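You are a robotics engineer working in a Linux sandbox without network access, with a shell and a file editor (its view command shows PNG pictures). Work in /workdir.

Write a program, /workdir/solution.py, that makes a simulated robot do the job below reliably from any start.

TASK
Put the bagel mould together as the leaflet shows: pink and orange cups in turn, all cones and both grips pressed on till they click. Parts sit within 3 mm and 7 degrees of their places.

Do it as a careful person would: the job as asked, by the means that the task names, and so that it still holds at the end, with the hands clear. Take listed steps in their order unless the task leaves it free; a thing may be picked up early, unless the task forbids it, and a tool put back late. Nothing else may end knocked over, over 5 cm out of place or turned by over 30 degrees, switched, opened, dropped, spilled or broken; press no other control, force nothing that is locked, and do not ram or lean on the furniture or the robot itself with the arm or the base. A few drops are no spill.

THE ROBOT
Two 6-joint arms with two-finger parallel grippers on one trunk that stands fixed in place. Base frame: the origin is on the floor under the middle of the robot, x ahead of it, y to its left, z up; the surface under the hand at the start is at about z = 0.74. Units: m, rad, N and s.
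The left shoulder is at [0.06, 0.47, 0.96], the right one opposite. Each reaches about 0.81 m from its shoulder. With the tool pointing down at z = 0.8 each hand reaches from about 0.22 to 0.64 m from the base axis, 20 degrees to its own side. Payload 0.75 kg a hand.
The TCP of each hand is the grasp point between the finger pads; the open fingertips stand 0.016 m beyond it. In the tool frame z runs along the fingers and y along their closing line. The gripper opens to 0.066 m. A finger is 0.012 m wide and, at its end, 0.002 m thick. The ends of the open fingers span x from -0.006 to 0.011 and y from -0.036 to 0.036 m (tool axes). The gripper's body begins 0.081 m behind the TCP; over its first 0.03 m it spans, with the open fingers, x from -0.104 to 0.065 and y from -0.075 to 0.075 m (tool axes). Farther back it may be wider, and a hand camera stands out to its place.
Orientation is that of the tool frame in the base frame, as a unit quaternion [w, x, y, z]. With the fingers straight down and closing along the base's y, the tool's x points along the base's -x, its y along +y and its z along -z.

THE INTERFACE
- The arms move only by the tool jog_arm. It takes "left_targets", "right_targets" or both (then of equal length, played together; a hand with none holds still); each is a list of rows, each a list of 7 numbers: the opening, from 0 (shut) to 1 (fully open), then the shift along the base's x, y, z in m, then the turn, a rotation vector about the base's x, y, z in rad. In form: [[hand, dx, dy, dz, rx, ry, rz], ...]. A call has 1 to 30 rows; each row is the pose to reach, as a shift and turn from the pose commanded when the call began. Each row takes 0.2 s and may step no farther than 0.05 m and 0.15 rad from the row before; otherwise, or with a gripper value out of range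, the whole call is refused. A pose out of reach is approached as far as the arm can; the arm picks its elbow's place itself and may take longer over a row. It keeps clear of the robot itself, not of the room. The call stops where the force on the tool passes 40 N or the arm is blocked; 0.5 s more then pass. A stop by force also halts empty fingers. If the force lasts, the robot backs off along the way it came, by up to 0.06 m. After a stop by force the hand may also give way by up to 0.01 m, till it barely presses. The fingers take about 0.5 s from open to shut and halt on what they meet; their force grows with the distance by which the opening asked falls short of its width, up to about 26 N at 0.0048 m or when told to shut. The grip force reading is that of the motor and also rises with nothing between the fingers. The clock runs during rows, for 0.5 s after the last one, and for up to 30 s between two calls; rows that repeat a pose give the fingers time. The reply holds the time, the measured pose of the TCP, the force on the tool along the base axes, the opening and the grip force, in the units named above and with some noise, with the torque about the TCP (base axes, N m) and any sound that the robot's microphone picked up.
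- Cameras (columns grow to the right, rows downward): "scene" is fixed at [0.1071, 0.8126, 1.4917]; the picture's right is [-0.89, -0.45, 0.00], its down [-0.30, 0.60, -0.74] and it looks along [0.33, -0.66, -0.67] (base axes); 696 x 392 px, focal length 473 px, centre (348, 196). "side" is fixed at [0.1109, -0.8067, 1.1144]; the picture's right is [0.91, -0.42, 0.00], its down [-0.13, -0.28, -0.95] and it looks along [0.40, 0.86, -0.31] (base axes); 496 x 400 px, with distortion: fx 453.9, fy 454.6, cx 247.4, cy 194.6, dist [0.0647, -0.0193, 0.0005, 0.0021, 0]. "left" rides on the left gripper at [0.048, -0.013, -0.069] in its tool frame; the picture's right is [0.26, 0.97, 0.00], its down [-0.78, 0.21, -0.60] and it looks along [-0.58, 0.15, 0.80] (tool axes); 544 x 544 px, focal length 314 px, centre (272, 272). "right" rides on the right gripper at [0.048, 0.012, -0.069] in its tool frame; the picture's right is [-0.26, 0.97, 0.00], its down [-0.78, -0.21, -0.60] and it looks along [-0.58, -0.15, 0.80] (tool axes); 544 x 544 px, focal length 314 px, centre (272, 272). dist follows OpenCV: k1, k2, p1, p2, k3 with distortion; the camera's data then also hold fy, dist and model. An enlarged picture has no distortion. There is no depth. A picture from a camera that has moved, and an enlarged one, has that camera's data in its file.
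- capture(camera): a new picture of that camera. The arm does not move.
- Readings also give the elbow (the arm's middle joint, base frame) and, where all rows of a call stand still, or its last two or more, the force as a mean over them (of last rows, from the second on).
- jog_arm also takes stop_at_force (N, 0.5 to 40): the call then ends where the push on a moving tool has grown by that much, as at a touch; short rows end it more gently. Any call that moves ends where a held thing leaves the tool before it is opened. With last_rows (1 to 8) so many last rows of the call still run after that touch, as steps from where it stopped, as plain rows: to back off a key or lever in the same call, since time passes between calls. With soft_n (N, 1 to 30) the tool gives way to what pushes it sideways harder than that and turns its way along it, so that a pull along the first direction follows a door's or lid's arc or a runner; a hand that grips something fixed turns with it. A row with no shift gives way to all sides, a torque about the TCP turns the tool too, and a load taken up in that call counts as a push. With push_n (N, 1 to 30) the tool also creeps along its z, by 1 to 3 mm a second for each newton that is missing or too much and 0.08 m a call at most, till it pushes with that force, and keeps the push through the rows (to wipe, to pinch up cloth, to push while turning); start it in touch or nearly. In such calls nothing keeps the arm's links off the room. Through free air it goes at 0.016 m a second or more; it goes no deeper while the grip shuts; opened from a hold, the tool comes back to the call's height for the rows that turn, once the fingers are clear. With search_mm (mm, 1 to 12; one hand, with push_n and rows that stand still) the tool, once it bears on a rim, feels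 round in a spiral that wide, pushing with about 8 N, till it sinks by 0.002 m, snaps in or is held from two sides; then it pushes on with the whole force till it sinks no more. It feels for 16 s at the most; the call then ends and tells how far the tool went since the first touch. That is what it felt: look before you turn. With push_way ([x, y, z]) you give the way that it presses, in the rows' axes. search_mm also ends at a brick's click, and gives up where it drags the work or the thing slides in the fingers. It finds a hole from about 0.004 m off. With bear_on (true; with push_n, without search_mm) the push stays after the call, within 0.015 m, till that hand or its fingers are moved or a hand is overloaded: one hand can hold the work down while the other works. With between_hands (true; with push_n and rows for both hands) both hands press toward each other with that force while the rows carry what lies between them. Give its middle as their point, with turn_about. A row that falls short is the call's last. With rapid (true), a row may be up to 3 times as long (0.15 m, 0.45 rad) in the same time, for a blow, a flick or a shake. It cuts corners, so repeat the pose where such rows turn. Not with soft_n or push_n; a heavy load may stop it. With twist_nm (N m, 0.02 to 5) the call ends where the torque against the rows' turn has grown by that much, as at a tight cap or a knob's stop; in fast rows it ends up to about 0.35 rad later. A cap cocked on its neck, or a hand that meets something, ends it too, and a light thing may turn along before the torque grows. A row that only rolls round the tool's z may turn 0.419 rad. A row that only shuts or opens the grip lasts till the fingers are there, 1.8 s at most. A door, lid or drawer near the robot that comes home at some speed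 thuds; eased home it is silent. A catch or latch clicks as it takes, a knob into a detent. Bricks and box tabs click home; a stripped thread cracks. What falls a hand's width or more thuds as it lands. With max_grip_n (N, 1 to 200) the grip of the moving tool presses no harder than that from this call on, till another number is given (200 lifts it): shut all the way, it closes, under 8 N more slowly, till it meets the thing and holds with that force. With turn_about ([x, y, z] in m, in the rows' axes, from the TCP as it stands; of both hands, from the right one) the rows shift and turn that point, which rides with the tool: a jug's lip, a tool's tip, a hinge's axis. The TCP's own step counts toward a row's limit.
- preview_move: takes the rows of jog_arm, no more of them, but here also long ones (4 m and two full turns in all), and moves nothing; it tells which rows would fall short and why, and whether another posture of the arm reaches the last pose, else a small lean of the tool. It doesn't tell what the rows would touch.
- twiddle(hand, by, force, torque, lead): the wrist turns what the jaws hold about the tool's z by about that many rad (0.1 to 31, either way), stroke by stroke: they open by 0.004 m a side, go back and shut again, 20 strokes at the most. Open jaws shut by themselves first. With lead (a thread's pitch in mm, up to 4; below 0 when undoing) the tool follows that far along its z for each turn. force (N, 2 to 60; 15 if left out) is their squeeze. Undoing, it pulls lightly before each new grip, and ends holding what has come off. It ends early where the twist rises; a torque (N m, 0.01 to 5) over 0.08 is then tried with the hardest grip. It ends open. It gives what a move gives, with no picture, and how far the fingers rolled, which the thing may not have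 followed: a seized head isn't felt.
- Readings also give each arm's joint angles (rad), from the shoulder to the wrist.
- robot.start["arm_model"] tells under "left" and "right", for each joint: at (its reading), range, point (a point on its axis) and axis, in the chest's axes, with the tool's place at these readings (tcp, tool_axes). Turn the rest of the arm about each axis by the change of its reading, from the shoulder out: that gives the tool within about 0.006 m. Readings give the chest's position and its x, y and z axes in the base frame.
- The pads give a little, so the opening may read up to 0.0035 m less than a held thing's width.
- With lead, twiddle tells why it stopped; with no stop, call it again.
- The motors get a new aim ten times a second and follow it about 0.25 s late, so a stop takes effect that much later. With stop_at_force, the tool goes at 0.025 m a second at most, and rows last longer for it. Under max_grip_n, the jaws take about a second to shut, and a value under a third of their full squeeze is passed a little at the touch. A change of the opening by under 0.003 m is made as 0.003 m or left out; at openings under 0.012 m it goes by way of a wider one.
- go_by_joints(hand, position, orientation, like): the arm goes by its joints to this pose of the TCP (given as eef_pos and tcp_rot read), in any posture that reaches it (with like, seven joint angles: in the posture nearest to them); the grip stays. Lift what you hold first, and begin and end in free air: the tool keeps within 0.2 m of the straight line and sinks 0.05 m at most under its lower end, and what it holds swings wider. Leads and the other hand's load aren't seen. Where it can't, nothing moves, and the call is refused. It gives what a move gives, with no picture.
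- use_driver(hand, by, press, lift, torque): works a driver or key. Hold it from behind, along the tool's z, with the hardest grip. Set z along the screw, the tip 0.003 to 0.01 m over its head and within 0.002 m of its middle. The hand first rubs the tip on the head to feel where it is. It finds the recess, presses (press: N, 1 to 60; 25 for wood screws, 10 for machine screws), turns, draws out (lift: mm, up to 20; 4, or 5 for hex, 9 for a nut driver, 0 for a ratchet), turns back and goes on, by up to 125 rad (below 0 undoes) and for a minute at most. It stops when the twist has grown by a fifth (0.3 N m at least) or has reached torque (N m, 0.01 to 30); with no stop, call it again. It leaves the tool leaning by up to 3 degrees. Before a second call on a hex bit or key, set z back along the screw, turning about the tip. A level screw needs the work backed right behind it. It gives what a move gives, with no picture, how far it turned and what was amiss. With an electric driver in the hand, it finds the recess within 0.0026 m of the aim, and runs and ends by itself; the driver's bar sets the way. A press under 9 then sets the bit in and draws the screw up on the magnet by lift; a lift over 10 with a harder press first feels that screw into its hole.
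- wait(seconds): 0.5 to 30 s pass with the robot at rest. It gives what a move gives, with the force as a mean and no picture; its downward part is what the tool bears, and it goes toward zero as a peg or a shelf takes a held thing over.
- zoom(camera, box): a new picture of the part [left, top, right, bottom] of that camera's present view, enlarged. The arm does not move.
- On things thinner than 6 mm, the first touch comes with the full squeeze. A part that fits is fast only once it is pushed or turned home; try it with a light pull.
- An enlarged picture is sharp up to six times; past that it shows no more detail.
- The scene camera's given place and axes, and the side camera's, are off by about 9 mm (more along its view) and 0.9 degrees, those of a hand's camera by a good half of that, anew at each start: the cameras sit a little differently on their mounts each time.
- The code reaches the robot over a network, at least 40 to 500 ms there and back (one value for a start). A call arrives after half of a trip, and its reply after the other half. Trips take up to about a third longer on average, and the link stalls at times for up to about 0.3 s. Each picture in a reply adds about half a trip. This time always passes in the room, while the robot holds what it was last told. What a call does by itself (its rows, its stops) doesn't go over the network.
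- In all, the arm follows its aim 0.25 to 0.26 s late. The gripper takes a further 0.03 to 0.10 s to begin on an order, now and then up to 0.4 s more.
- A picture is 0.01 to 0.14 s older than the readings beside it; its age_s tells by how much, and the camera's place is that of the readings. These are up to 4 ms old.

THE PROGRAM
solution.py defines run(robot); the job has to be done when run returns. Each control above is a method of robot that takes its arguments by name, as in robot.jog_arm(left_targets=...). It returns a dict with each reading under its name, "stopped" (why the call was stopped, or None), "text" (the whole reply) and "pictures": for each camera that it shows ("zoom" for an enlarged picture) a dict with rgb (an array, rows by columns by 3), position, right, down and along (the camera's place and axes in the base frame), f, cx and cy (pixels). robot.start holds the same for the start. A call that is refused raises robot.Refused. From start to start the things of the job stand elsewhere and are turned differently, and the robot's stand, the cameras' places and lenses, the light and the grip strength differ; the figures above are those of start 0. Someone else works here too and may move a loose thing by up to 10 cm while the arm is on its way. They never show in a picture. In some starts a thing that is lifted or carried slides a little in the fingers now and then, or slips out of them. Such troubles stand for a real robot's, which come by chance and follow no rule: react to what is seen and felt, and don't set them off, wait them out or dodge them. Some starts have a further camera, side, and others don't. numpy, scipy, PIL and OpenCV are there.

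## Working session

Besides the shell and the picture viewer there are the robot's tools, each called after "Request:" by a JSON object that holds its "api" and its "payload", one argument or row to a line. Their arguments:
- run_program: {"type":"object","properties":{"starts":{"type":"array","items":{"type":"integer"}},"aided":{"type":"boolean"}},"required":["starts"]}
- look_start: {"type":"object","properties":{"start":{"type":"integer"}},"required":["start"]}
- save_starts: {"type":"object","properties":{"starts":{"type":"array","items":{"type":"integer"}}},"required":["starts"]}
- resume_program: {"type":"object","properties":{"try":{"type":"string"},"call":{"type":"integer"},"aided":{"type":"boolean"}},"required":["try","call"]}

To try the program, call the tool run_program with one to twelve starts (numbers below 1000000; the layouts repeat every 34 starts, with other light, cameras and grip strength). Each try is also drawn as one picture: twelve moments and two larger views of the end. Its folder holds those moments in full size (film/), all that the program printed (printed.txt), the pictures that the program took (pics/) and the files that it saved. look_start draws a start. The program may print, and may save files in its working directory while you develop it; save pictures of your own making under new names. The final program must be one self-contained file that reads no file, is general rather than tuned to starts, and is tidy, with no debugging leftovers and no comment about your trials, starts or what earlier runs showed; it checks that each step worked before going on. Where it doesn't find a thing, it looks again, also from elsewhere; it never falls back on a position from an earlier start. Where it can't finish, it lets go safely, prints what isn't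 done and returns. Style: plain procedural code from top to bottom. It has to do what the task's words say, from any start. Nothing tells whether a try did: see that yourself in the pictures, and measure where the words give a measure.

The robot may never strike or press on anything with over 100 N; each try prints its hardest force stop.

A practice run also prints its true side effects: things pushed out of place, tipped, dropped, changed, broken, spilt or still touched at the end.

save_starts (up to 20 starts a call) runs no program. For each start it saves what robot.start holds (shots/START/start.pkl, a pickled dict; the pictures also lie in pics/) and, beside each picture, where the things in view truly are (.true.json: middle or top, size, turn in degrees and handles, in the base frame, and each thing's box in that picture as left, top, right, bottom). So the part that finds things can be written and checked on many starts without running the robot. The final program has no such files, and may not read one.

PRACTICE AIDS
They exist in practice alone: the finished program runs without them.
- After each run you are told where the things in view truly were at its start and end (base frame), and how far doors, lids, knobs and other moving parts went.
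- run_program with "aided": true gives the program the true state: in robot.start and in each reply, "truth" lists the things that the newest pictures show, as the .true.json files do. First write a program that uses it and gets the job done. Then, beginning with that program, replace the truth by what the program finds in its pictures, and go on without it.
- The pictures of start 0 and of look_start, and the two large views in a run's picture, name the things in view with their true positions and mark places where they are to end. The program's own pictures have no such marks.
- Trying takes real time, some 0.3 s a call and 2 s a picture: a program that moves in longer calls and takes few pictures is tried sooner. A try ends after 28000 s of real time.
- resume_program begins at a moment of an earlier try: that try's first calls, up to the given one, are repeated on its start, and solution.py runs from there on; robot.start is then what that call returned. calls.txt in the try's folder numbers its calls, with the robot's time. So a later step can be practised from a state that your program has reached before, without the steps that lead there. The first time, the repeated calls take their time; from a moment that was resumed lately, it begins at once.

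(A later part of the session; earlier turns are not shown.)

View /workdir/v/b.jpg

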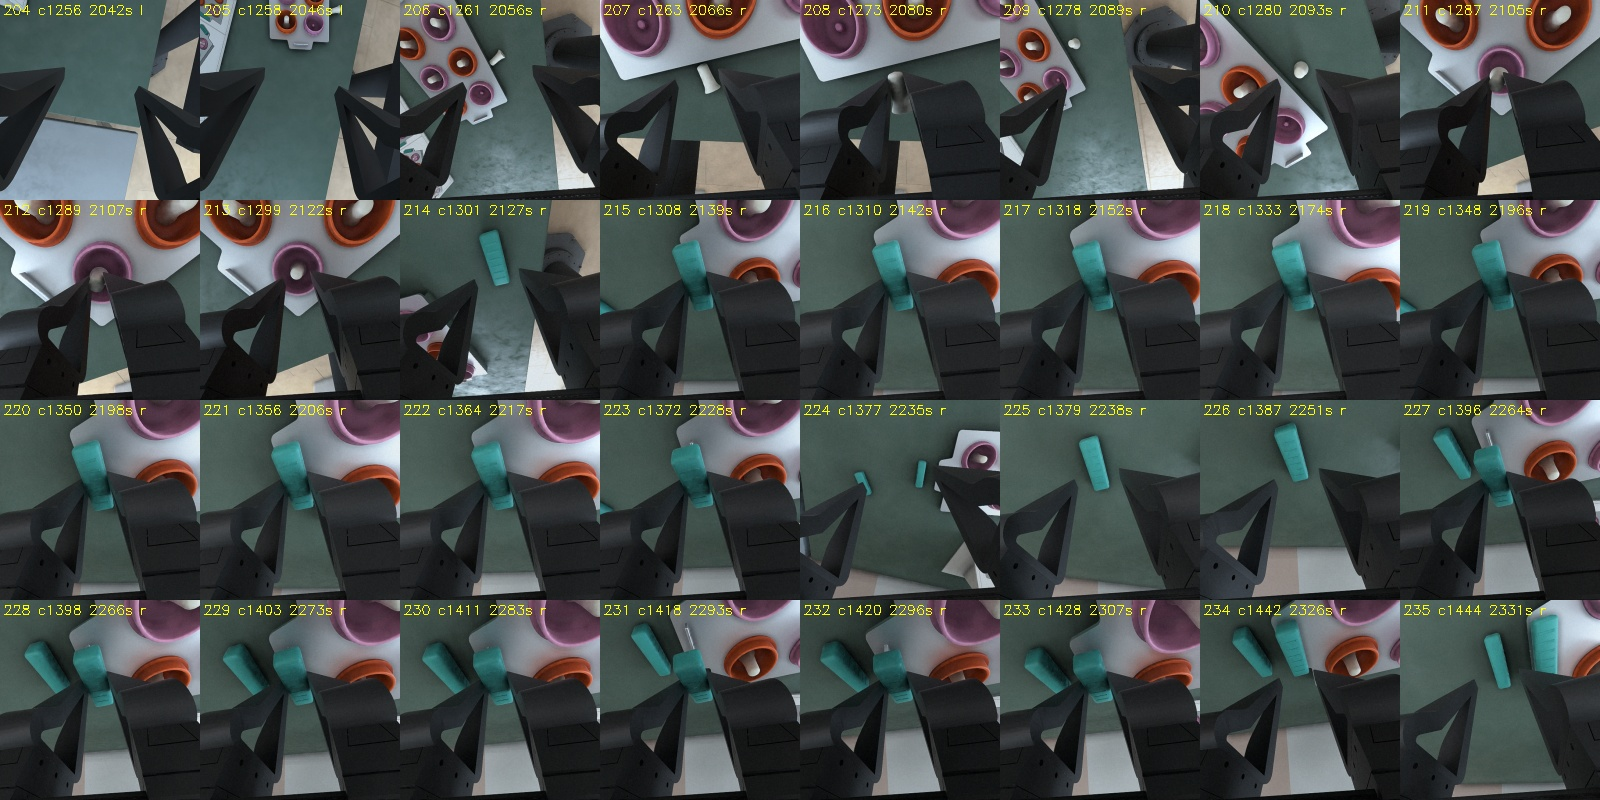

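View /workdir/v/a.jpg

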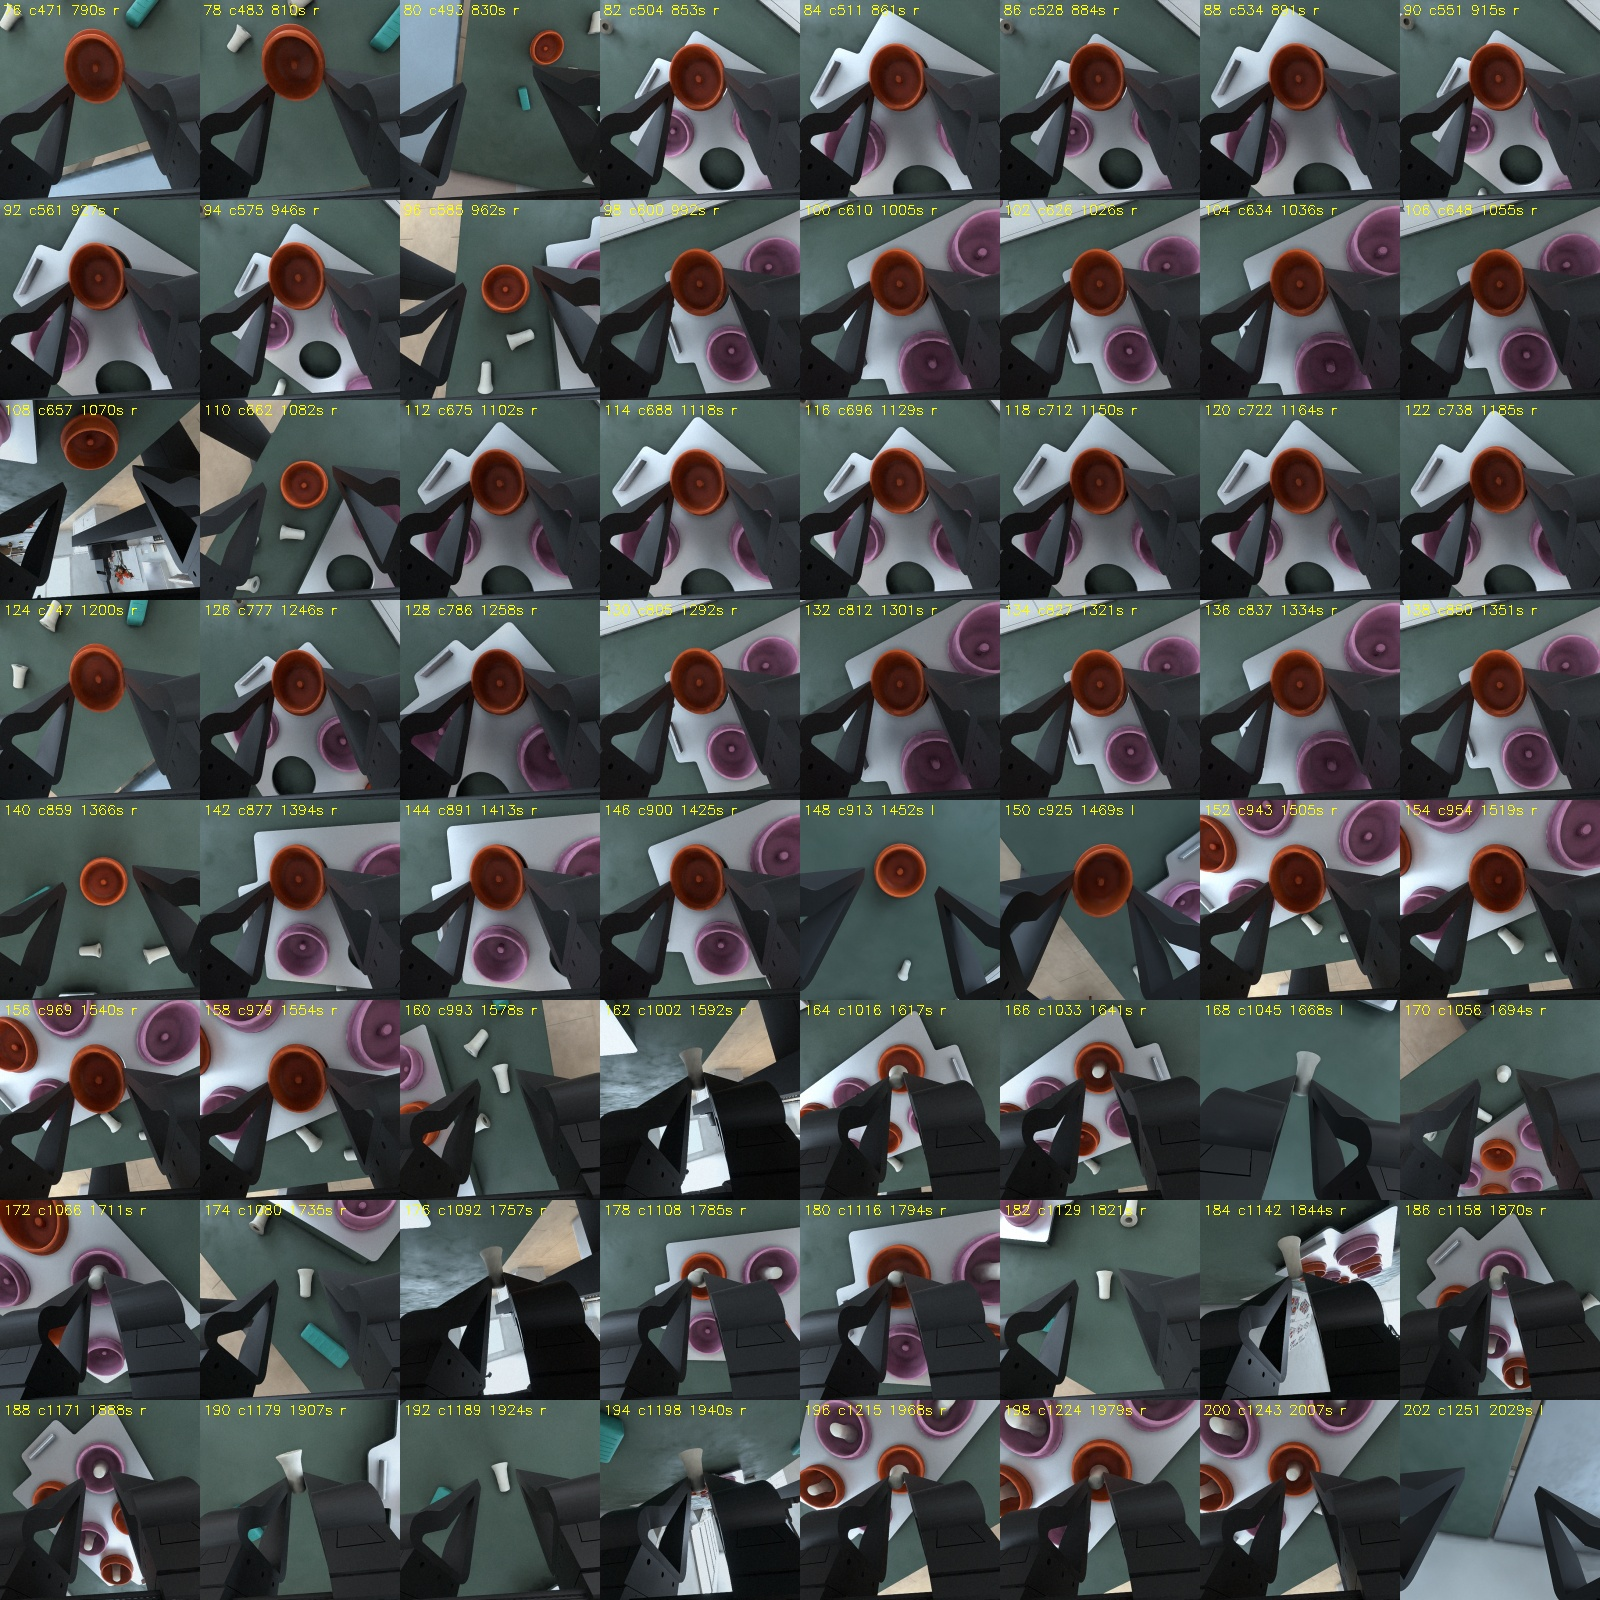

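```bash
cd /workdir/dev; grep -E "no jam|sits|PLAN.*mount" ../runs/025_start147/notes.txt | cut -c1-120; cat > w6.py <<'E'
import glob,re,sys,numpy as np
for d in sorted(sum((glob.glob('/workdir/runs/%s*'%a) for a in sys.argv[1:]),[])):
    try: N=open(d+'/notes.txt').read().split('\n')
    except FileNotFoundError: continue
    out={'left':[],'right':[]}; fz={'left':[],'right':[]}; kind=None; n=0
    for l in N:
        w=l.split()
        if len(w)<2: continue
        v=[float(x) for x in re.findall(r'-?\d+\.\d+',l)]
        if w[1]=='PLAN': kind,h=w[2],w[3]; n=0
        if kind in('pink','orange'):
            if w[1]=='AIM': n+=1
            if w[1]=='frame' and n==0: fz[h].append(v[2])
            if w[1]=='on': z=v[2]
            if w[1]=='no' and n: out[h].append('%d:%.1f/%.1f'%(n,z,v[2])); n=0
    print(d.split('/')[-1][:3],d.split('start')[-1],*['| %s fz %.1f  %s'%(h[0],np.mean(fz[h]),' '.join(out[h])) for h in out if out[h]])
E
python3 w6.py 021 022 025
```

```text
62/161s PLAN pink right [380.0 60.0] (0.058, 0.62, 0.0) 0.35 mount [596.0 -96.8]
65/170s PLAN pink right [338.6 99.1] (0.058, 0.45, 0.0) 0.23 mount [596.0 -96.8]
105/227s no jam [-0.7 -0.1 0.8 11.2 21.3 5.1] 0.99
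105/227s sits cup [-0.7 -0.1 0.8 10.5 18.9 4.8] 0.99 1.00
124/261s PLAN pink right [380.0 60.0] (0.058, 0.45, 0.0) 0.20 mount [522.8 -189.9]
169/330s no jam [0.0 0.6 0.7 23.8 -8.0 3.8] 0.99
169/330s sits cup [0.0 0.6 0.6 20.0 -7.8 4.7] 0.99 1.00
169/330s PLAN pink left [520.5 430.3] (0.058, 0.62, 0.0) 0.38 mount [503.5 -22.8]
196/377s no jam [-0.0 -0.3 0.8 -24.9 11.6 -1.3] 0.99
196/377s sits cup [-0.0 -0.3 0.8 -22.2 10.3 -1.5] 0.99 1.00
196/377s PLAN orange right [374.0 -48.9] (0.058, 0.45, 0.0) 0.20 mount [607.0 -178.1]
232/434s no jam [-0.6 -0.1 0.3 15.3 14.2 -3.4] 0.99
232/434s sits cup [-0.6 -0.1 0.3 11.9 11.2 -2.1] 0.99 1.00
232/434s PLAN orange left [431.9 326.9] (0.058, 0.72, 0.0) 1.32 mount [588.0 -12.2]
262/490s no jam [0.7 -0.4 0.3 -12.2 -0.6 0.5] 0.99
262/490s sits cup [0.7 -0.4 0.3 -7.8 0.1 1.5] 0.98 1.00
282/521s PLAN orange right [380.0 -40.0] (0.058, 0.25, 0.0) 0.13 mount [516.0 -105.9]
308/566s no jam [-0.2 -0.1 0.5 14.3 12.2 3.5] 0.99
308/566s sits cup [-0.2 -0.1 0.4 9.6 7.3 2.9] 0.98 1.00
327/607s PLAN cone right [600.0 -320.0] (0.0135, 0.45, 0.0) 0.10 mount [608.2 -177.1]
340/625s no jam [-0.6 -0.0 0.0 -3.3 19.7 0.5] 0.98
342/628s no jam [-0.5 -0.0 -0.0 7.8 20.9 -2.0] 0.98
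354/645s sits cone -1.35 1.50
357/652s sits cup [-0.2 0.4 0.8 3.2 0.1 -0.0] 0.96 1.00
357/652s sits cup [0.1 0.9 1.2 -7.1 -10.0 1.4] 0.98 1.00
357/652s sits cup [0.3 0.0 0.2 2.9 3.3 0.2] 0.98 1.00
357/652s sits cup [0.1 0.1 1.1 -7.6 0.2 -0.2] 0.96 0.89
357/652s sits cup [1.6 0.0 0.5 3.3 7.8 -0.3] 0.98 0.70
357/652s sits cup [-0.3 0.9 1.0 4.9 -3.3 -0.7] 0.98 1.00
357/652s sits cone -0.80 1.55
359/654s sits cup [-0.0 0.5 0.8 2.2 -5.3 0.8] 0.98 1.00
359/654s sits cup [0.1 0.9 1.3 -7.8 -7.3 2.1] 0.98 1.00
359/654s sits cup [0.2 -0.1 0.6 -6.3 -1.2 -1.3] 0.98 1.00
359/654s sits cup [0.2 0.1 1.0 -0.1 -5.6 0.2] 0.97 0.93
359/654s sits cup [1.6 0.0 0.5 0.9 10.6 -0.5] 0.99 0.70
359/654s sits cup [-0.3 0.9 1.1 8.0 -6.3 0.2] 0.99 1.00
359/654s sits cone -0.48 1.58
361/656s sits cup [-0.0 0.5 0.7 -0.9 -2.5 0.4] 0.97 1.00
361/656s sits cup [0.0 0.9 1.2 -4.8 -9.2 2.7] 0.99 1.00
361/656s sits cup [0.2 -0.2 0.4 -5.1 -3.6 0.2] 0.98 1.00
361/656s sits cup [0.1 0.1 0.9 -3.5 -8.7 -0.3] 0.98 0.93
361/656s sits cup [1.4 -0.1 0.5 -1.2 2.1 -0.1] 0.99 0.72
361/656s sits cup [-0.3 0.9 0.9 5.1 -8.0 1.6] 0.99 1.00
361/656s sits cone -0.62 1.50
021 124 | l fz -0.7  1:-0.0/0.4 1:-0.4/0.5 2:-0.8/0.8 1:0.2/0.4 1:0.5/-0.3 | r fz -1.9  1:-1.5/0.7
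021 125 | l fz -1.0  1:-1.4/0.4 1:2.5/0.1 1:0.6/0.6 1:-0.5/0.7 1:0.0/0.4 | r fz -0.8  1:0.6/0.8
021 126 | l fz -0.9  1:-1.1/0.6 1:-0.5/0.4 1:0.1/0.9 1:0.3/1.1 1:0.6/-0.7 | r fz -1.7  1:-0.6/0.6
021 127 | l fz -0.8  1:-0.5/1.1 | r fz -1.3  1:-0.0/0.4 1:-0.7/-0.1 1:-0.0/-0.4 2:-1.3/0.7 1:-0.4/0.3
021 128 | l fz -0.3  1:-0.1/1.0 1:-0.4/0.2 | r fz -1.6  1:0.2/0.4 1:0.7/0.3 1:-0.1/-0.1 1:-0.5/0.9
021 129 | l fz -0.3  1:-0.2/-0.2 1:0.5/-0.2 | r fz -1.1  1:-1.3/0.8 1:-1.4/0.5 1:-0.9/0.7
021 130 | l fz -0.6  1:-1.2/1.0 1:-2.3/0.6 1:0.8/1.1 1:-0.6/0.4 1:0.6/0.8 1:-1.3/0.7
021 131 | l fz -0.4  1:-1.8/0.8 1:0.2/0.8 1:0.3/0.1 1:-0.1/0.2 1:0.2/-0.3 | r fz -1.0  1:-1.5/1.0
021 132 | l fz -0.6  1:-1.6/0.7 1:0.4/0.4 1:1.3/0.2 1:-0.3/0.6 1:0.1/0.1 1:-0.1/0.4
021 133 | l fz -0.5  1:-2.2/0.4 1:-0.1/0.5 1:-0.2/0.6 1:0.0/0.2 | r fz -1.0  1:-0.3/0.9 1:-1.0/0.1
021 134 | l fz -0.7  1:0.5/0.8 1:-1.3/0.4 1:-1.4/0.7 1:0.2/0.2 1:-0.4/0.0 1:-1.2/0.5
021 135 | l fz -1.3  1:0.7/0.7 1:-0.3/0.7 1:-0.4/0.6 1:0.0/0.6 1:-0.3/0.3 | r fz -1.3  1:-1.3/0.3
022 129 | l fz -0.5  1:-1.2/0.5 1:-2.0/0.5 1:-2.5/-0.0 | r fz -1.0  1:-0.2/0.9 1:-1.5/0.3 1:-0.7/0.4
022 133 | l fz -0.5  1:-1.1/0.7 1:-2.3/0.5 1:0.9/0.6 1:0.2/-0.6 | r fz -1.1  1:-0.4/0.6 1:-1.3/0.9
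022 136 | l fz -0.6  1:0.2/0.5 1:0.0/0.3 1:-0.7/0.6 1:0.6/0.4 2:0.4/0.2
022 137 | l fz -0.8  1:-2.5/1.1 1:-1.3/0.3 1:-1.6/0.8 1:0.7/-0.9 | r fz -1.3  2:-0.6/0.3 1:-1.0/0.5
022 138 | l fz -0.6  1:0.6/0.7 2:-1.3/0.7 2:-1.5/0.6 1:-0.1/0.9 1:-0.1/-0.3 | r fz -0.9  1:-0.6/0.7
022 139 | l fz -1.0  1:0.1/0.7 1:-2.3/0.4 1:-0.3/0.4 2:0.1/-0.1 2:0.5/-0.1 1:-0.4/-0.8
025 147 | l fz -0.4  1:-0.1/0.8 1:-1.7/0.3 | r fz -1.1  2:-1.3/0.8 3:-2.8/0.7 2:-2.9/0.3 1:-2.8/0.5
```

```bash
cd /workdir/dev; cp bak/final_c.py ../solution.py; wc -l ../solution.py p*.py; ls; ls bak
```

```text
  1899 ../solution.py
   256 p1_arm.py
   391 p2_see.py
   290 p3_find.py
   497 p4_plan.py
   497 p5_job.py
  3830 total
a3.py
a4.py
a5.py
a6.py
a7.py
an1.py
an2.py
att.py
bak
base.py
bias.py
build.sh
c7.pkl
c7.py
cal.pkl
cal2.pkl
devtools.py
drop.py
dropcfg.py
e1.py
e2.py
e3.py
e4.py
e5.py
efit.py
equiv.py
ev.py
f0.py
f1.py
f2.py
f3.py
f4.py
f5.py
feas.py
feas2.py
ffit.py
fing.pkl
g1.py
g10.py
g2.py
g3.py
g4.py
g5.py
g6.py
g7.py
g8.py
g9.py
guard.py
h1.py
h10.py
h2.py
h3.py
h4.py
h5.py
h6.py
h7.py
h8.py
h9.py
kin.py
lab.py
mkfinal.py
mkres.py
mock.py
mont.py
notes.py
old_p1.py
p1_arm.py
p2_see.py
p3_find.py
p4_plan.py
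p5_job.py
replay.py
res.py
ribtest.py
short.py
sim.py
st1.py
subset.py
t1.py
t2.py
t3.py
t4.py
t5.py
t6.py
tidy1.py
unused.py
util.py
w1.py
w2.py
w3.py
w4.py
w5.py
w6.py
x1.py
x10.py
x11.py
x12.py
x13.py
x14.py
x15.py
x16.py
x2.py
x3.py
x4.py
x5.py
x6.py
x7.py
x8.py
x9.py
y1.py
y2.py
y3.py
y4.py
y5.py
y6.py
y7.py
z1.py
z2.py
z3.py
z4.py
z5.py
z6.py
z7.py
z8.py
z9.py
final_a.py
final_b.py
final_c.py
p1_arm.py
p2_see.py
p3_before_fix.py
p3_find.py
p3_fix1.py
p4_plan.py
p5_before_fix.py
p5_fix1.py
p5_job.py
pre22
r011
r012
r016
sim.py
```

```bash
cd /workdir/dev; cat p5_job.py
```

```text
# ---------------------------------------------------------------- handling parts

# The most force that the fingers may use on each thing, and how far above its seat a part begins to enter.
SQUEEZE = {"cup": 8.0, "cone": 200.0, "grip": 200.0, "frame": 200.0}
ENTRY = {"cup": 0.006, "cone": 0.0085, "grip": 0.009}

# Below this opening the fingers have lost a part; above the other they have a cup by its flange, which slips.
EMPTY_GAP = {"cup": 0.04, "cone": 0.004, "grip": 0.004}
FLANGE_GAP = 0.0502


def lifted(pose, height):
    return pose[0] + height * UP, pose[1]


def above(hand, pose):
    return tool_pose(hand)[0][2] - pose[0][2]


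def hover(hand, pose):
    """Goes to the place above a tool pose and takes a picture there."""
    q = joints_for(hand, *lifted(pose, HOVER), slack=0.15)
    return take_view(hand) if q is not None and travel(hand, q) else None


def lower(hand, pose, within=0.003):
    """Comes down to a tool pose. False if the hand stays farther above it than this."""
    for _ in range(2):
        if not reach(hand, [pose], 0.5):
            return False
        if above(hand, pose) < 0.003:
            break
    return above(hand, pose) < within


def rise(hand):
    pose = tool_pose(hand)
    if not reach(hand, [lifted(pose, HOVER / 3), lifted(pose, HOVER)]) and above(hand, pose) < HOVER / 2:
        drive(hand, [arms[hand]["q"] - [0, HOVER / 0.5, 0, 0, 0, 0]], 0.6)


def still_held(hand):
    """Whether the fingers hold their part; where one was lost is kept for the search."""
    arm = arms[hand]
    if arm["held"] is not None and arm["gap"] < EMPTY_GAP[SHAPE[arm["held"]["kind"]]]:
        print(f"A {SHAPE[arm['held']['kind']]} slipped out of the fingers and has to be found again.")
        note("LOST", arm["gap"], tool_pose(hand)[0] * 1000)
        arm["held"], world["changed at"] = None, np.r_[tool_pose(hand)[0][:2], TABLE]
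    return arm["held"] is not None


def pinch(grasp):
    """Comes down around a thing and shuts the fingers. If they do not hold it, they open and rise again."""
    hand, style, pose, shape = grasp["hand"], grasp["style"], grasp["pose"], SHAPE[grasp["part"]["kind"]]
    for last in (False, True):
        if not (reach(hand, [lifted(pose, 0.017)]) and settle(hand, lifted(pose, 0.017), 0.001) and lower(hand, pose)):
            break
        note("down", pose_miss(tool_pose(hand), pose) * 1000, force(hand))
        set_gap(hand, 0.0, max_grip_n=SQUEEZE[shape])
        gap = arms[hand]["gap"]
        note("gap", gap * 1000)
        held = 0.72 * style["width"] - 0.002 < gap < style["width"] + 0.003 + 0.015 * abs(style["skew"])
        if held and (last or shape != "cup" or gap < FLANGE_GAP):
            return True
        set_gap(hand, style["gap"])
        if not held:
            break
        note("FLANGE")
        pose = lifted(pose, 0.003)
    note("PINCH FAILED", pose_miss(tool_pose(hand), pose) * 1000, force(hand))
    rise(hand)
    return False


def take(grasp):
    """Looks closely at a part and picks it up. False if it is not as expected, or not in the fingers."""
    hand, part, style = grasp["hand"], grasp["part"], grasp["style"]
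    arm, before = arms[hand], dict(part)
    arm["opening"] = style["gap"]
    part["failures"].append((hand, style["name"]))
    view = hover(hand, grasp["pose"])
    if view is None:
        return False
    note_parts(view, part)
    if part["view"] != view["number"]:
        note("NOT SEEN")
        forget(part)
        world["changed at"] = middle(part)
        return False
    note("seen", (middle(part) - middle(before)) * 1000, part["merit"])
    alike = [dict(other, headings=[heading]) for other in styles(part) if other["name"] == style["name"]
             for heading in other["headings"] if abs(wrap(heading - grasp["heading"])) < 0.25]
    maps = height_maps(all_but(part))
    grasp = cheapest(best_grasp(hand, part, other, maps, 0.02) for other in alike)
    if not possible(grasp) or part["kind"] != before["kind"] or part["pose"][1][:, 2] @ before["pose"][1][:, 2] < 0.9:
        note("CHANGED")
        return False
    if not pinch(grasp):
        part["merit"] = 0.4
        return False
    forget(part)
    offset = (grasp["pose"][0] - tool_pose(hand)[0]) @ grasp["pose"][1] * [1, 0, 1]
    arm.update(held=part, hold=(grasp["hold"][0] + offset, grasp["hold"][1]), grasp=grasp, touched=False)
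    rise(hand)
    return still_held(hand)


def let_go(hand):
    """Opens the fingers a little and leaves upward. Returns the part, with the pose in which it was left."""
    arm = arms[hand]
    part, arm["held"] = arm["held"], None
    part.update(pose=carried(tool_pose(hand), arm["hold"]), merit=0.7)
    set_gap(hand, release_gap(arm["grasp"]))
    rise(hand)
    return part


def held_grasp(hand):
    return dict(arms[hand]["grasp"], hold=arms[hand]["hold"])


def put_down(hand, way):
    """Sets the held part on the table as planned, or else on another free place."""
    arm, part, tried = arms[hand], arms[hand]["held"], []
    track_hold(take_view(hand))
    for _ in range(8):
        grasp, maps, room = held_grasp(hand), height_maps(all_but()), elbow_room(part)
        spots = free_spots(part, [hand], tool_pose(hand)[0])
        choices = [(spot, table_poses(grasp, spot, stand)) for stand in (True, False) for spot in spots]
        if way["spot"] is not None:
            any_spin = way["stand"] and part["kind"] != "grip"
            choices.insert(0, (way["spot"], table_poses(grasp, way["spot"], True) if any_spin else [way["goal"]]))
        settings = (dict(best_setting(grasp, poses, maps), spot=spot) for spot, poses in choices
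                    if height_under(room, spot) > 0.01 and all(length(spot - other) > 0.02 for other in tried))
        setting = next(filter(possible, settings), None)
        if setting is None:
            break
        tried.append(setting["spot"])
        view = hover(hand, holding(arm["hold"], setting["pose"]))
        if not still_held(hand):
            return
        if view is None:
            continue
        track_hold(view)
        note_parts(view)
        pose = holding(arm["hold"], setting["pose"])
        clear = (height_under(elbow_room(part), setting["spot"]) > 0.005
                 and ease(hand, pose, release_gap(grasp), height_maps(all_but()), 0.05) < np.inf)
        down = clear and reach(hand, [lifted(pose, 0.008)]) and lower(hand, lifted(pose, -0.001), 0.008)
        note("put", clear, down, pose_miss(tool_pose(hand), pose) * 1000, force(hand))
        if not still_held(hand):
            return
        if down:
            let_go(hand)
            if upright(part) and part["kind"] != "grip":
                part["pose"] = resting(SHAPE[part["kind"]], setting["spot"], np.eye(3))
            if way["spot"] is not None:
                part["failures"] = []
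            world["parts"].append(part)
            return
        arm["touched"] = arm["touched"] or clear
        rise(hand)
    set_down_anyhow(hand)


def set_down_anyhow(hand):
    """Lowers the hand over a free place until it or its load is on the table, and lets go."""
    note("ANYHOW")
    arm = arms[hand]
    spot = (free_spots(arm["held"], [hand], tool_pose(hand)[0]) + [tool_pose(hand)[0]])[0]
    axes = tool_axes(bearing(spot - shoulder(hand)), 0.25)
    pose = np.r_[spot[:2], TABLE - (moving_points(hand) @ axes[2]).min()], axes
    if hover(hand, pose):
        lower(hand, pose)
    let_go(hand)
    world["changed at"] = np.r_[spot[:2], TABLE]


# ---------------------------------------------------------------- mounting

def clicked(hand):
    return any(word in arms[hand]["sounds"] for word in ("snap", "click"))


def sight_seat(view, seat):
    """Measures the seat close up. False if it is not as expected."""
    found = track_frame(view, seat_pose(seat)[0])
    if seat["kind"] != "cone":
        return found
    return not note_jam(view, seat["cup"]) and track_cup(view, seat)


def seated(hand, seat, spin):
    """The tool pose that has the held part in its seat, turned by spin in the frame."""
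    return holding(arms[hand]["hold"], (seat_pose(seat)[0], world["frame"]["pose"][1] @ spin))


def run_up(hand, entry):
    """The pose from which the shoulder alone brings the tool down to the entry, and the held part's way there."""
    q, point = joints_for(hand, *entry, slack=0.2), arms[hand]["hold"][0]
    if q is None:
        return lifted(entry, 0.006), UP
    start = tool_pose(hand, q - [0, 0.006 / length((entry[0] - shoulder(hand))[:2]), 0, 0, 0, 0])
    return start, start[0] - entry[0] + (start[1] - entry[1]) @ point


def thread(hand, seat, spin, aside):
    """Lines the held part up just above its seat and lowers it in. False if it catches."""
    arm, entry = arms[hand], ENTRY[SHAPE[seat["kind"]]]
    if not reach(hand, [run_up(hand, lifted(seated(hand, seat, spin), entry + 0.001))[0]]) or not still_held(hand):
        return False
    view = take_view(hand)
    if not track_hold(view) or not sight_seat(view, seat):
        return False
    goal = seated(hand, seat, spin)
    note("AIM", seat["kind"], hand, *["%.2f" % v for v in np.r_[in_hand(view)[0]["pose"][0] * 1000, seat_pose(seat)[0] * 1000, turn_of(in_hand(view)[0]["pose"][1] @ (world["frame"]["pose"][1] @ spin).T) * 1000, bearing(goal[1][:, 0]), bearing(world["frame"]["pose"][1][:, 0])]])
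    start, way = run_up(hand, (goal[0] + entry * UP + aside, goal[1]))
    if not settle(hand, start, 0.0006, arm["hold"][0], way):
        return False
    for _ in range(2):
        drop = above(hand, goal) - entry + 0.0045
        if drop > 0.0015:
            drive(hand, [arm["q"] + [0, drop / length((goal[0] - shoulder(hand))[:2]), 0, 0, 0, 0]], 0.2)
            note("in", pose_miss(tool_pose(hand), goal) * 1000, force(hand), clicked(hand))
    if above(hand, goal) > entry - 0.002:
        return False
    reach(hand, [goal], 0.3)
    note("on", pose_miss(tool_pose(hand), goal) * 1000, force(hand), clicked(hand))
    return above(hand, goal) < (0.003 if SHAPE[seat["kind"]] == "cup" else 0.007)


def press_home(hand):
    """Presses harder and harder until the part clicks."""
    for _ in range(7):
        if clicked(hand) or not lean_on(hand, 5.0):
            break
        note("press", force(hand), clicked(hand))
    return clicked(hand)


def leave_mounted(hand, seat):
    """Lets go of the part in its seat and looks whether it sits there."""
    drive(hand, [arms[hand]["q"] - [0, 0.0002, 0, 0, 0, 0]])
    seat["part"] = dict(let_go(hand), pose=seat_pose(seat))
    view = take_view(hand)
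    track_frame(view, seat_pose(seat)[0])
    jammed = SHAPE[seat["kind"]] == "cup" and note_jam(view, seat)
    if not jammed and sits_well(view, seat) is False:
        inspect()


def mount(hand, seat):
    """Brings the held part to its seat and, but for a cup, presses it on till it clicks."""
    arm = arms[hand]
    for approach in range(3):
        setting = best_setting(held_grasp(hand), seat_poses(seat), seat_maps(seat), 0.02)
        if not seat_is_ready(seat) or not possible(setting):
            return
        spin = world["frame"]["pose"][1].T @ setting["pose"][1]
        view = hover(hand, seated(hand, seat, spin))
        if not still_held(hand) or view is None or not track_hold(view):
            return
        if not sight_seat(view, seat):
            inspect()
            continue
        if ease(hand, seated(hand, seat, spin), release_gap(arm["grasp"]), seat_maps(seat), 0.05) == np.inf:
            continue
        for attempt in range(3):
            arm["sounds"] = ""
            aside = 0.0006 * approach * about_z(2.1 * attempt + approach)[:, 0]
            entered = thread(hand, seat, spin, aside)
            if not still_held(hand):
                return
            if clicked(hand) or entered and (SHAPE[seat["kind"]] == "cup" or press_home(hand)):
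                leave_mounted(hand, seat)
                return
            arm["touched"] = True
            if not seat_is_ready(seat):
                break
        rise(hand)


# ---------------------------------------------------------------- keeping track

def get_ready(robot):
    link["robot"] = robot
    world.update({"parts": [], "seats": [], "frame": {"kind": "frame", "pose": None}, "room": ROBOT_STAND,
                  "reserved": np.zeros(GRID.shape[:2], np.uint8), "changed at": None})
    for hand in SIDE:
        arms[hand] = {"offsets": np.zeros(6), "base": np.zeros(3), "camera": (MOUNT_PLACE[hand], MOUNT_AXES[hand]),
                      "opening": FULL_GAP, "held": None, "sounds": "", "surveys": 0}
    take_readings(robot.start)
    for arm in arms.values():
        arm["aim"] = arm["q"]


def calibrate():
    """Surveys the table and calibrates both arms against the frame. False if the pictures do not agree."""
    views, closer, sightings = [], [], []
    for hand in ("right", "left"):
        own = list(overviews(hand))
        if len(own) < 2 or calibrate_camera(own) < 0.4:
            return False
        views += own
    for view in views:
        sighted = spot_frame(view, 0.55)
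        if sighted is not None:
            sightings.append((view, sighted))
            world["frame"]["pose"] = level_pose(carried(camera_pose(view), sighted))
    if not sightings:
        return False
    calibrate_arms(sightings)
    map_room(views)
    for hand in ("left", "right"):
        closer += frame_views(hand, 4)
    for view in closer:
        sighted = sight_frame(view, world["frame"]["pose"], 0.38) or spot_frame(view, 0.55)
        sightings += [] if sighted is None else [(view, sighted)]
    misses = calibrate_arms(sightings)
    note("calibration", misses, len(closer), world["frame"]["pose"][0] * 1000)
    if (misses > 10).sum() > 1 or any(sum(view["hand"] == hand for view, _ in sightings) < 3 for hand in SIDE):
        return False
    map_room(views)
    for view in views + closer:
        note_parts(view)
    return True


def lay_out_seats():
    """The seats in the leaflet's order; the row nearer the robot is pink, orange, pink."""
    axes = world["frame"]["pose"][1]
    holes = sorted(HOLES, key=lambda hole: -(axes @ hole)[0])
    cups = [{"kind": "pink" if ((axes @ (hole * [0, 1, 0]))[0] < 0) == (hole[0] != 0) else "orange",
             "place": hole - FLANGE * UP, "axes": np.eye(3)} for hole in holes]
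    cones = [{"kind": "cone", "place": cup["place"] + CUP_FLOOR * UP, "axes": np.eye(3), "cup": cup} for cup in cups]
    grips = [{"kind": "grip", "place": rib, "axes": about_z(np.pi / 2)} for rib in RIBS]
    world["seats"] = sorted(cups, key=lambda cup: cup["kind"] != "pink") + cones + grips
    for seat in world["seats"]:
        seat["part"] = None


def seat_is_ready(seat):
    return seat["part"] is None and (seat["kind"] != "cone" or seat["cup"]["part"] is not None)


def open_seats():
    return [seat for seat in world["seats"] if seat_is_ready(seat) and seat["tries"] < 12]


def loose_parts(*kinds):
    """The surest of the known loose parts, no more of a kind than can be left."""
    parts = sorted(world["parts"], key=lambda part: -part["merit"])
    return [part for kind in kinds for part in [part for part in parts if part["kind"] == kind][:missing().count(kind)]]


def missing():
    return [seat["kind"] for seat in world["seats"] if seat["part"] is None]


def all_known():
    return sum(part["merit"] > 0.35 for part in loose_parts(*KINDS)) == len(missing())


def search(point):
    """Looks for missing parts, first around this place."""
    note("SEARCH", point * 1000)
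    for view in looks_at(point):
        if length(point - world["frame"]["pose"][0]) < 0.25:
            note_frame(view)
        note_parts(view)
        if all_known():
            return


def inspect():
    """Finds the frame again and looks at all that was mounted. A seat that never shows its part counts as empty."""
    note("INSPECT")
    doubted = [(seat, []) for seat in world["seats"] if seat["part"] is not None]
    for view in looks_at(world["frame"]["pose"][0]):
        if note_frame(view):
            doubted = [(seat, verdicts + [sits_well(view, seat)]) for seat, verdicts in doubted]
            doubted = [(seat, verdicts) for seat, verdicts in doubted if True not in verdicts]
            if all(verdicts.count(False) >= 3 for _, verdicts in doubted):
                break
    for seat, verdicts in doubted:
        if verdicts.count(False) >= 2:
            note("EMPTY", seat["kind"])
            seat["part"], world["changed at"] = None, seat_pose(seat)[0]


# ---------------------------------------------------------------- the job

# After this many seconds no new step is begun.
PATIENCE = 3600.0


def carry_out(way, seat=None):
    """Takes a part, and mounts it or sets it down elsewhere."""
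    note("PLAN", way["part"]["kind"], way["hand"], middle(way["part"])[:2] * 1000, str(way["style"]["name"]), way["cost"],
         *(("mount", seat_pose(seat)[0][:2] * 1000) if way["spot"] is None else ("stand" if way["stand"] else "lay", way["spot"][:2] * 1000)))
    if take(way) and way["spot"] is None:
        mount(way["hand"], seat)
    if still_held(way["hand"]):
        put_down(way["hand"], way)
    point, world["changed at"] = world["changed at"], None
    if point is not None and not all_known():
        search(point)


def drag_frame(way):
    """Pinches the frame and slides it over the table to its new place."""
    hand = way["hand"]
    note("DRAG", hand, pose_miss(world["frame"]["pose"], way["goal"]) * 1000, way["style"]["lean"], way["cost"])
    arms[hand]["opening"] = way["style"]["gap"]
    view = hover(hand, way["pose"])
    seen = view is not None and track_frame(view, way["part"]["pose"][0])
    if seen and pinch(dict(way, pose=holding(way["hold"], world["frame"]["pose"]))):
        hold = seen_from(tool_pose(hand), world["frame"]["pose"])
        reach(hand, [lifted(holding(hold, pose), 0.001) for pose in frame_path(way["goal"])[1:]], 0.3)
        note("dragged", pose_miss(carried(tool_pose(hand), hold), way["goal"]) * 1000, force(hand))
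        shift_frame(level_pose(carried(tool_pose(hand), hold)))
        set_gap(hand, way["style"]["gap"])
        rise(hand)
    inspect()


def make_room(limit):
    """Fetches the parts that the filled mould would hem in, and slides the frame to where all seats are in reach."""
    for _ in range(12):
        parts = loose_parts(*KINDS)
        hemmed = [part for part in parts if hindrance(world["frame"]["pose"], part) > 6]
        drag = NO_WAY if within_reach(world["frame"]["pose"], limit) and not hemmed else plan_drag(hemmed)
        path = frame_path(drag["goal"]) if possible(drag) else []
        swept = tops_of([{"kind": "frame", "pose": pose} for pose in path], 0.006)
        in_way = [part for part in parts if ((tops_of([part], 0.002) > TABLE) & (swept > TABLE)).any()]
        later = mould_at(drag.get("goal", world["frame"]["pose"]))
        world["reserved"] = (np.maximum(cv2.dilate(swept, disc(0.02)), tops_of(later, 0.02)) > TABLE).astype(np.uint8)
        maps = height_maps(later)
        awkward = in_way + [part for part in parts
                            if cheapest(grasps(part, maps))["cost"] > 3.0 and part.get("moves", 0) < 3]
        way = first_way(plan_aside, awkward) or first_way(plan_unblocking, awkward)
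        if way is not None:
            way["part"]["moves"] = way["part"].get("moves", 0) + 1
            carry_out(way)
        elif path:
            drag_frame(drag)
            limit += 0.3
        else:
            break
    world["reserved"][:] = 0


def work_toward(seat):
    """Does the next step for a seat or, where there is none, removes what hinders."""
    seat["tries"] += 1
    parts = loose_parts(seat["kind"])
    strays = [part for part in loose_parts(*KINDS) if on_frame(middle(part), 0.0)]
    way = first_way(plan_aside, strays) or plan_step(seat, parts)
    if not possible(way):
        way = first_way(plan_unblocking, parts) or NO_WAY
    if possible(way):
        carry_out(way, seat)
        world["reserved"][:] = 0
        return
    note("NO WAY", seat["kind"], len(parts))
    seat["tries"] += 2
    for part in parts:
        forget(part)
    search(middle(parts[0]) if parts else world["frame"]["pose"][0])
    make_room(2.0)


def run(robot):
    get_ready(robot)
    if not any(calibrate() for _ in range(3)):
        print("Not done: the mould's frame was not found, so nothing was mounted.")
        return
    lay_out_seats()
    if not all_known():
        search(world["frame"]["pose"][0])
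    make_room(0.9)
    for _ in range(3):
        for seat in world["seats"]:
            seat["tries"] = 0
        while open_seats() and link["time"] < PATIENCE:
            work_toward(open_seats()[0])
        inspect()
        if not missing():
            break
    for hand in SIDE:
        park(hand)
    if missing():
        print("Not done: these seats are empty: " + ", ".join(missing()) + ".")
    else:
        print("The mould is complete.")
```

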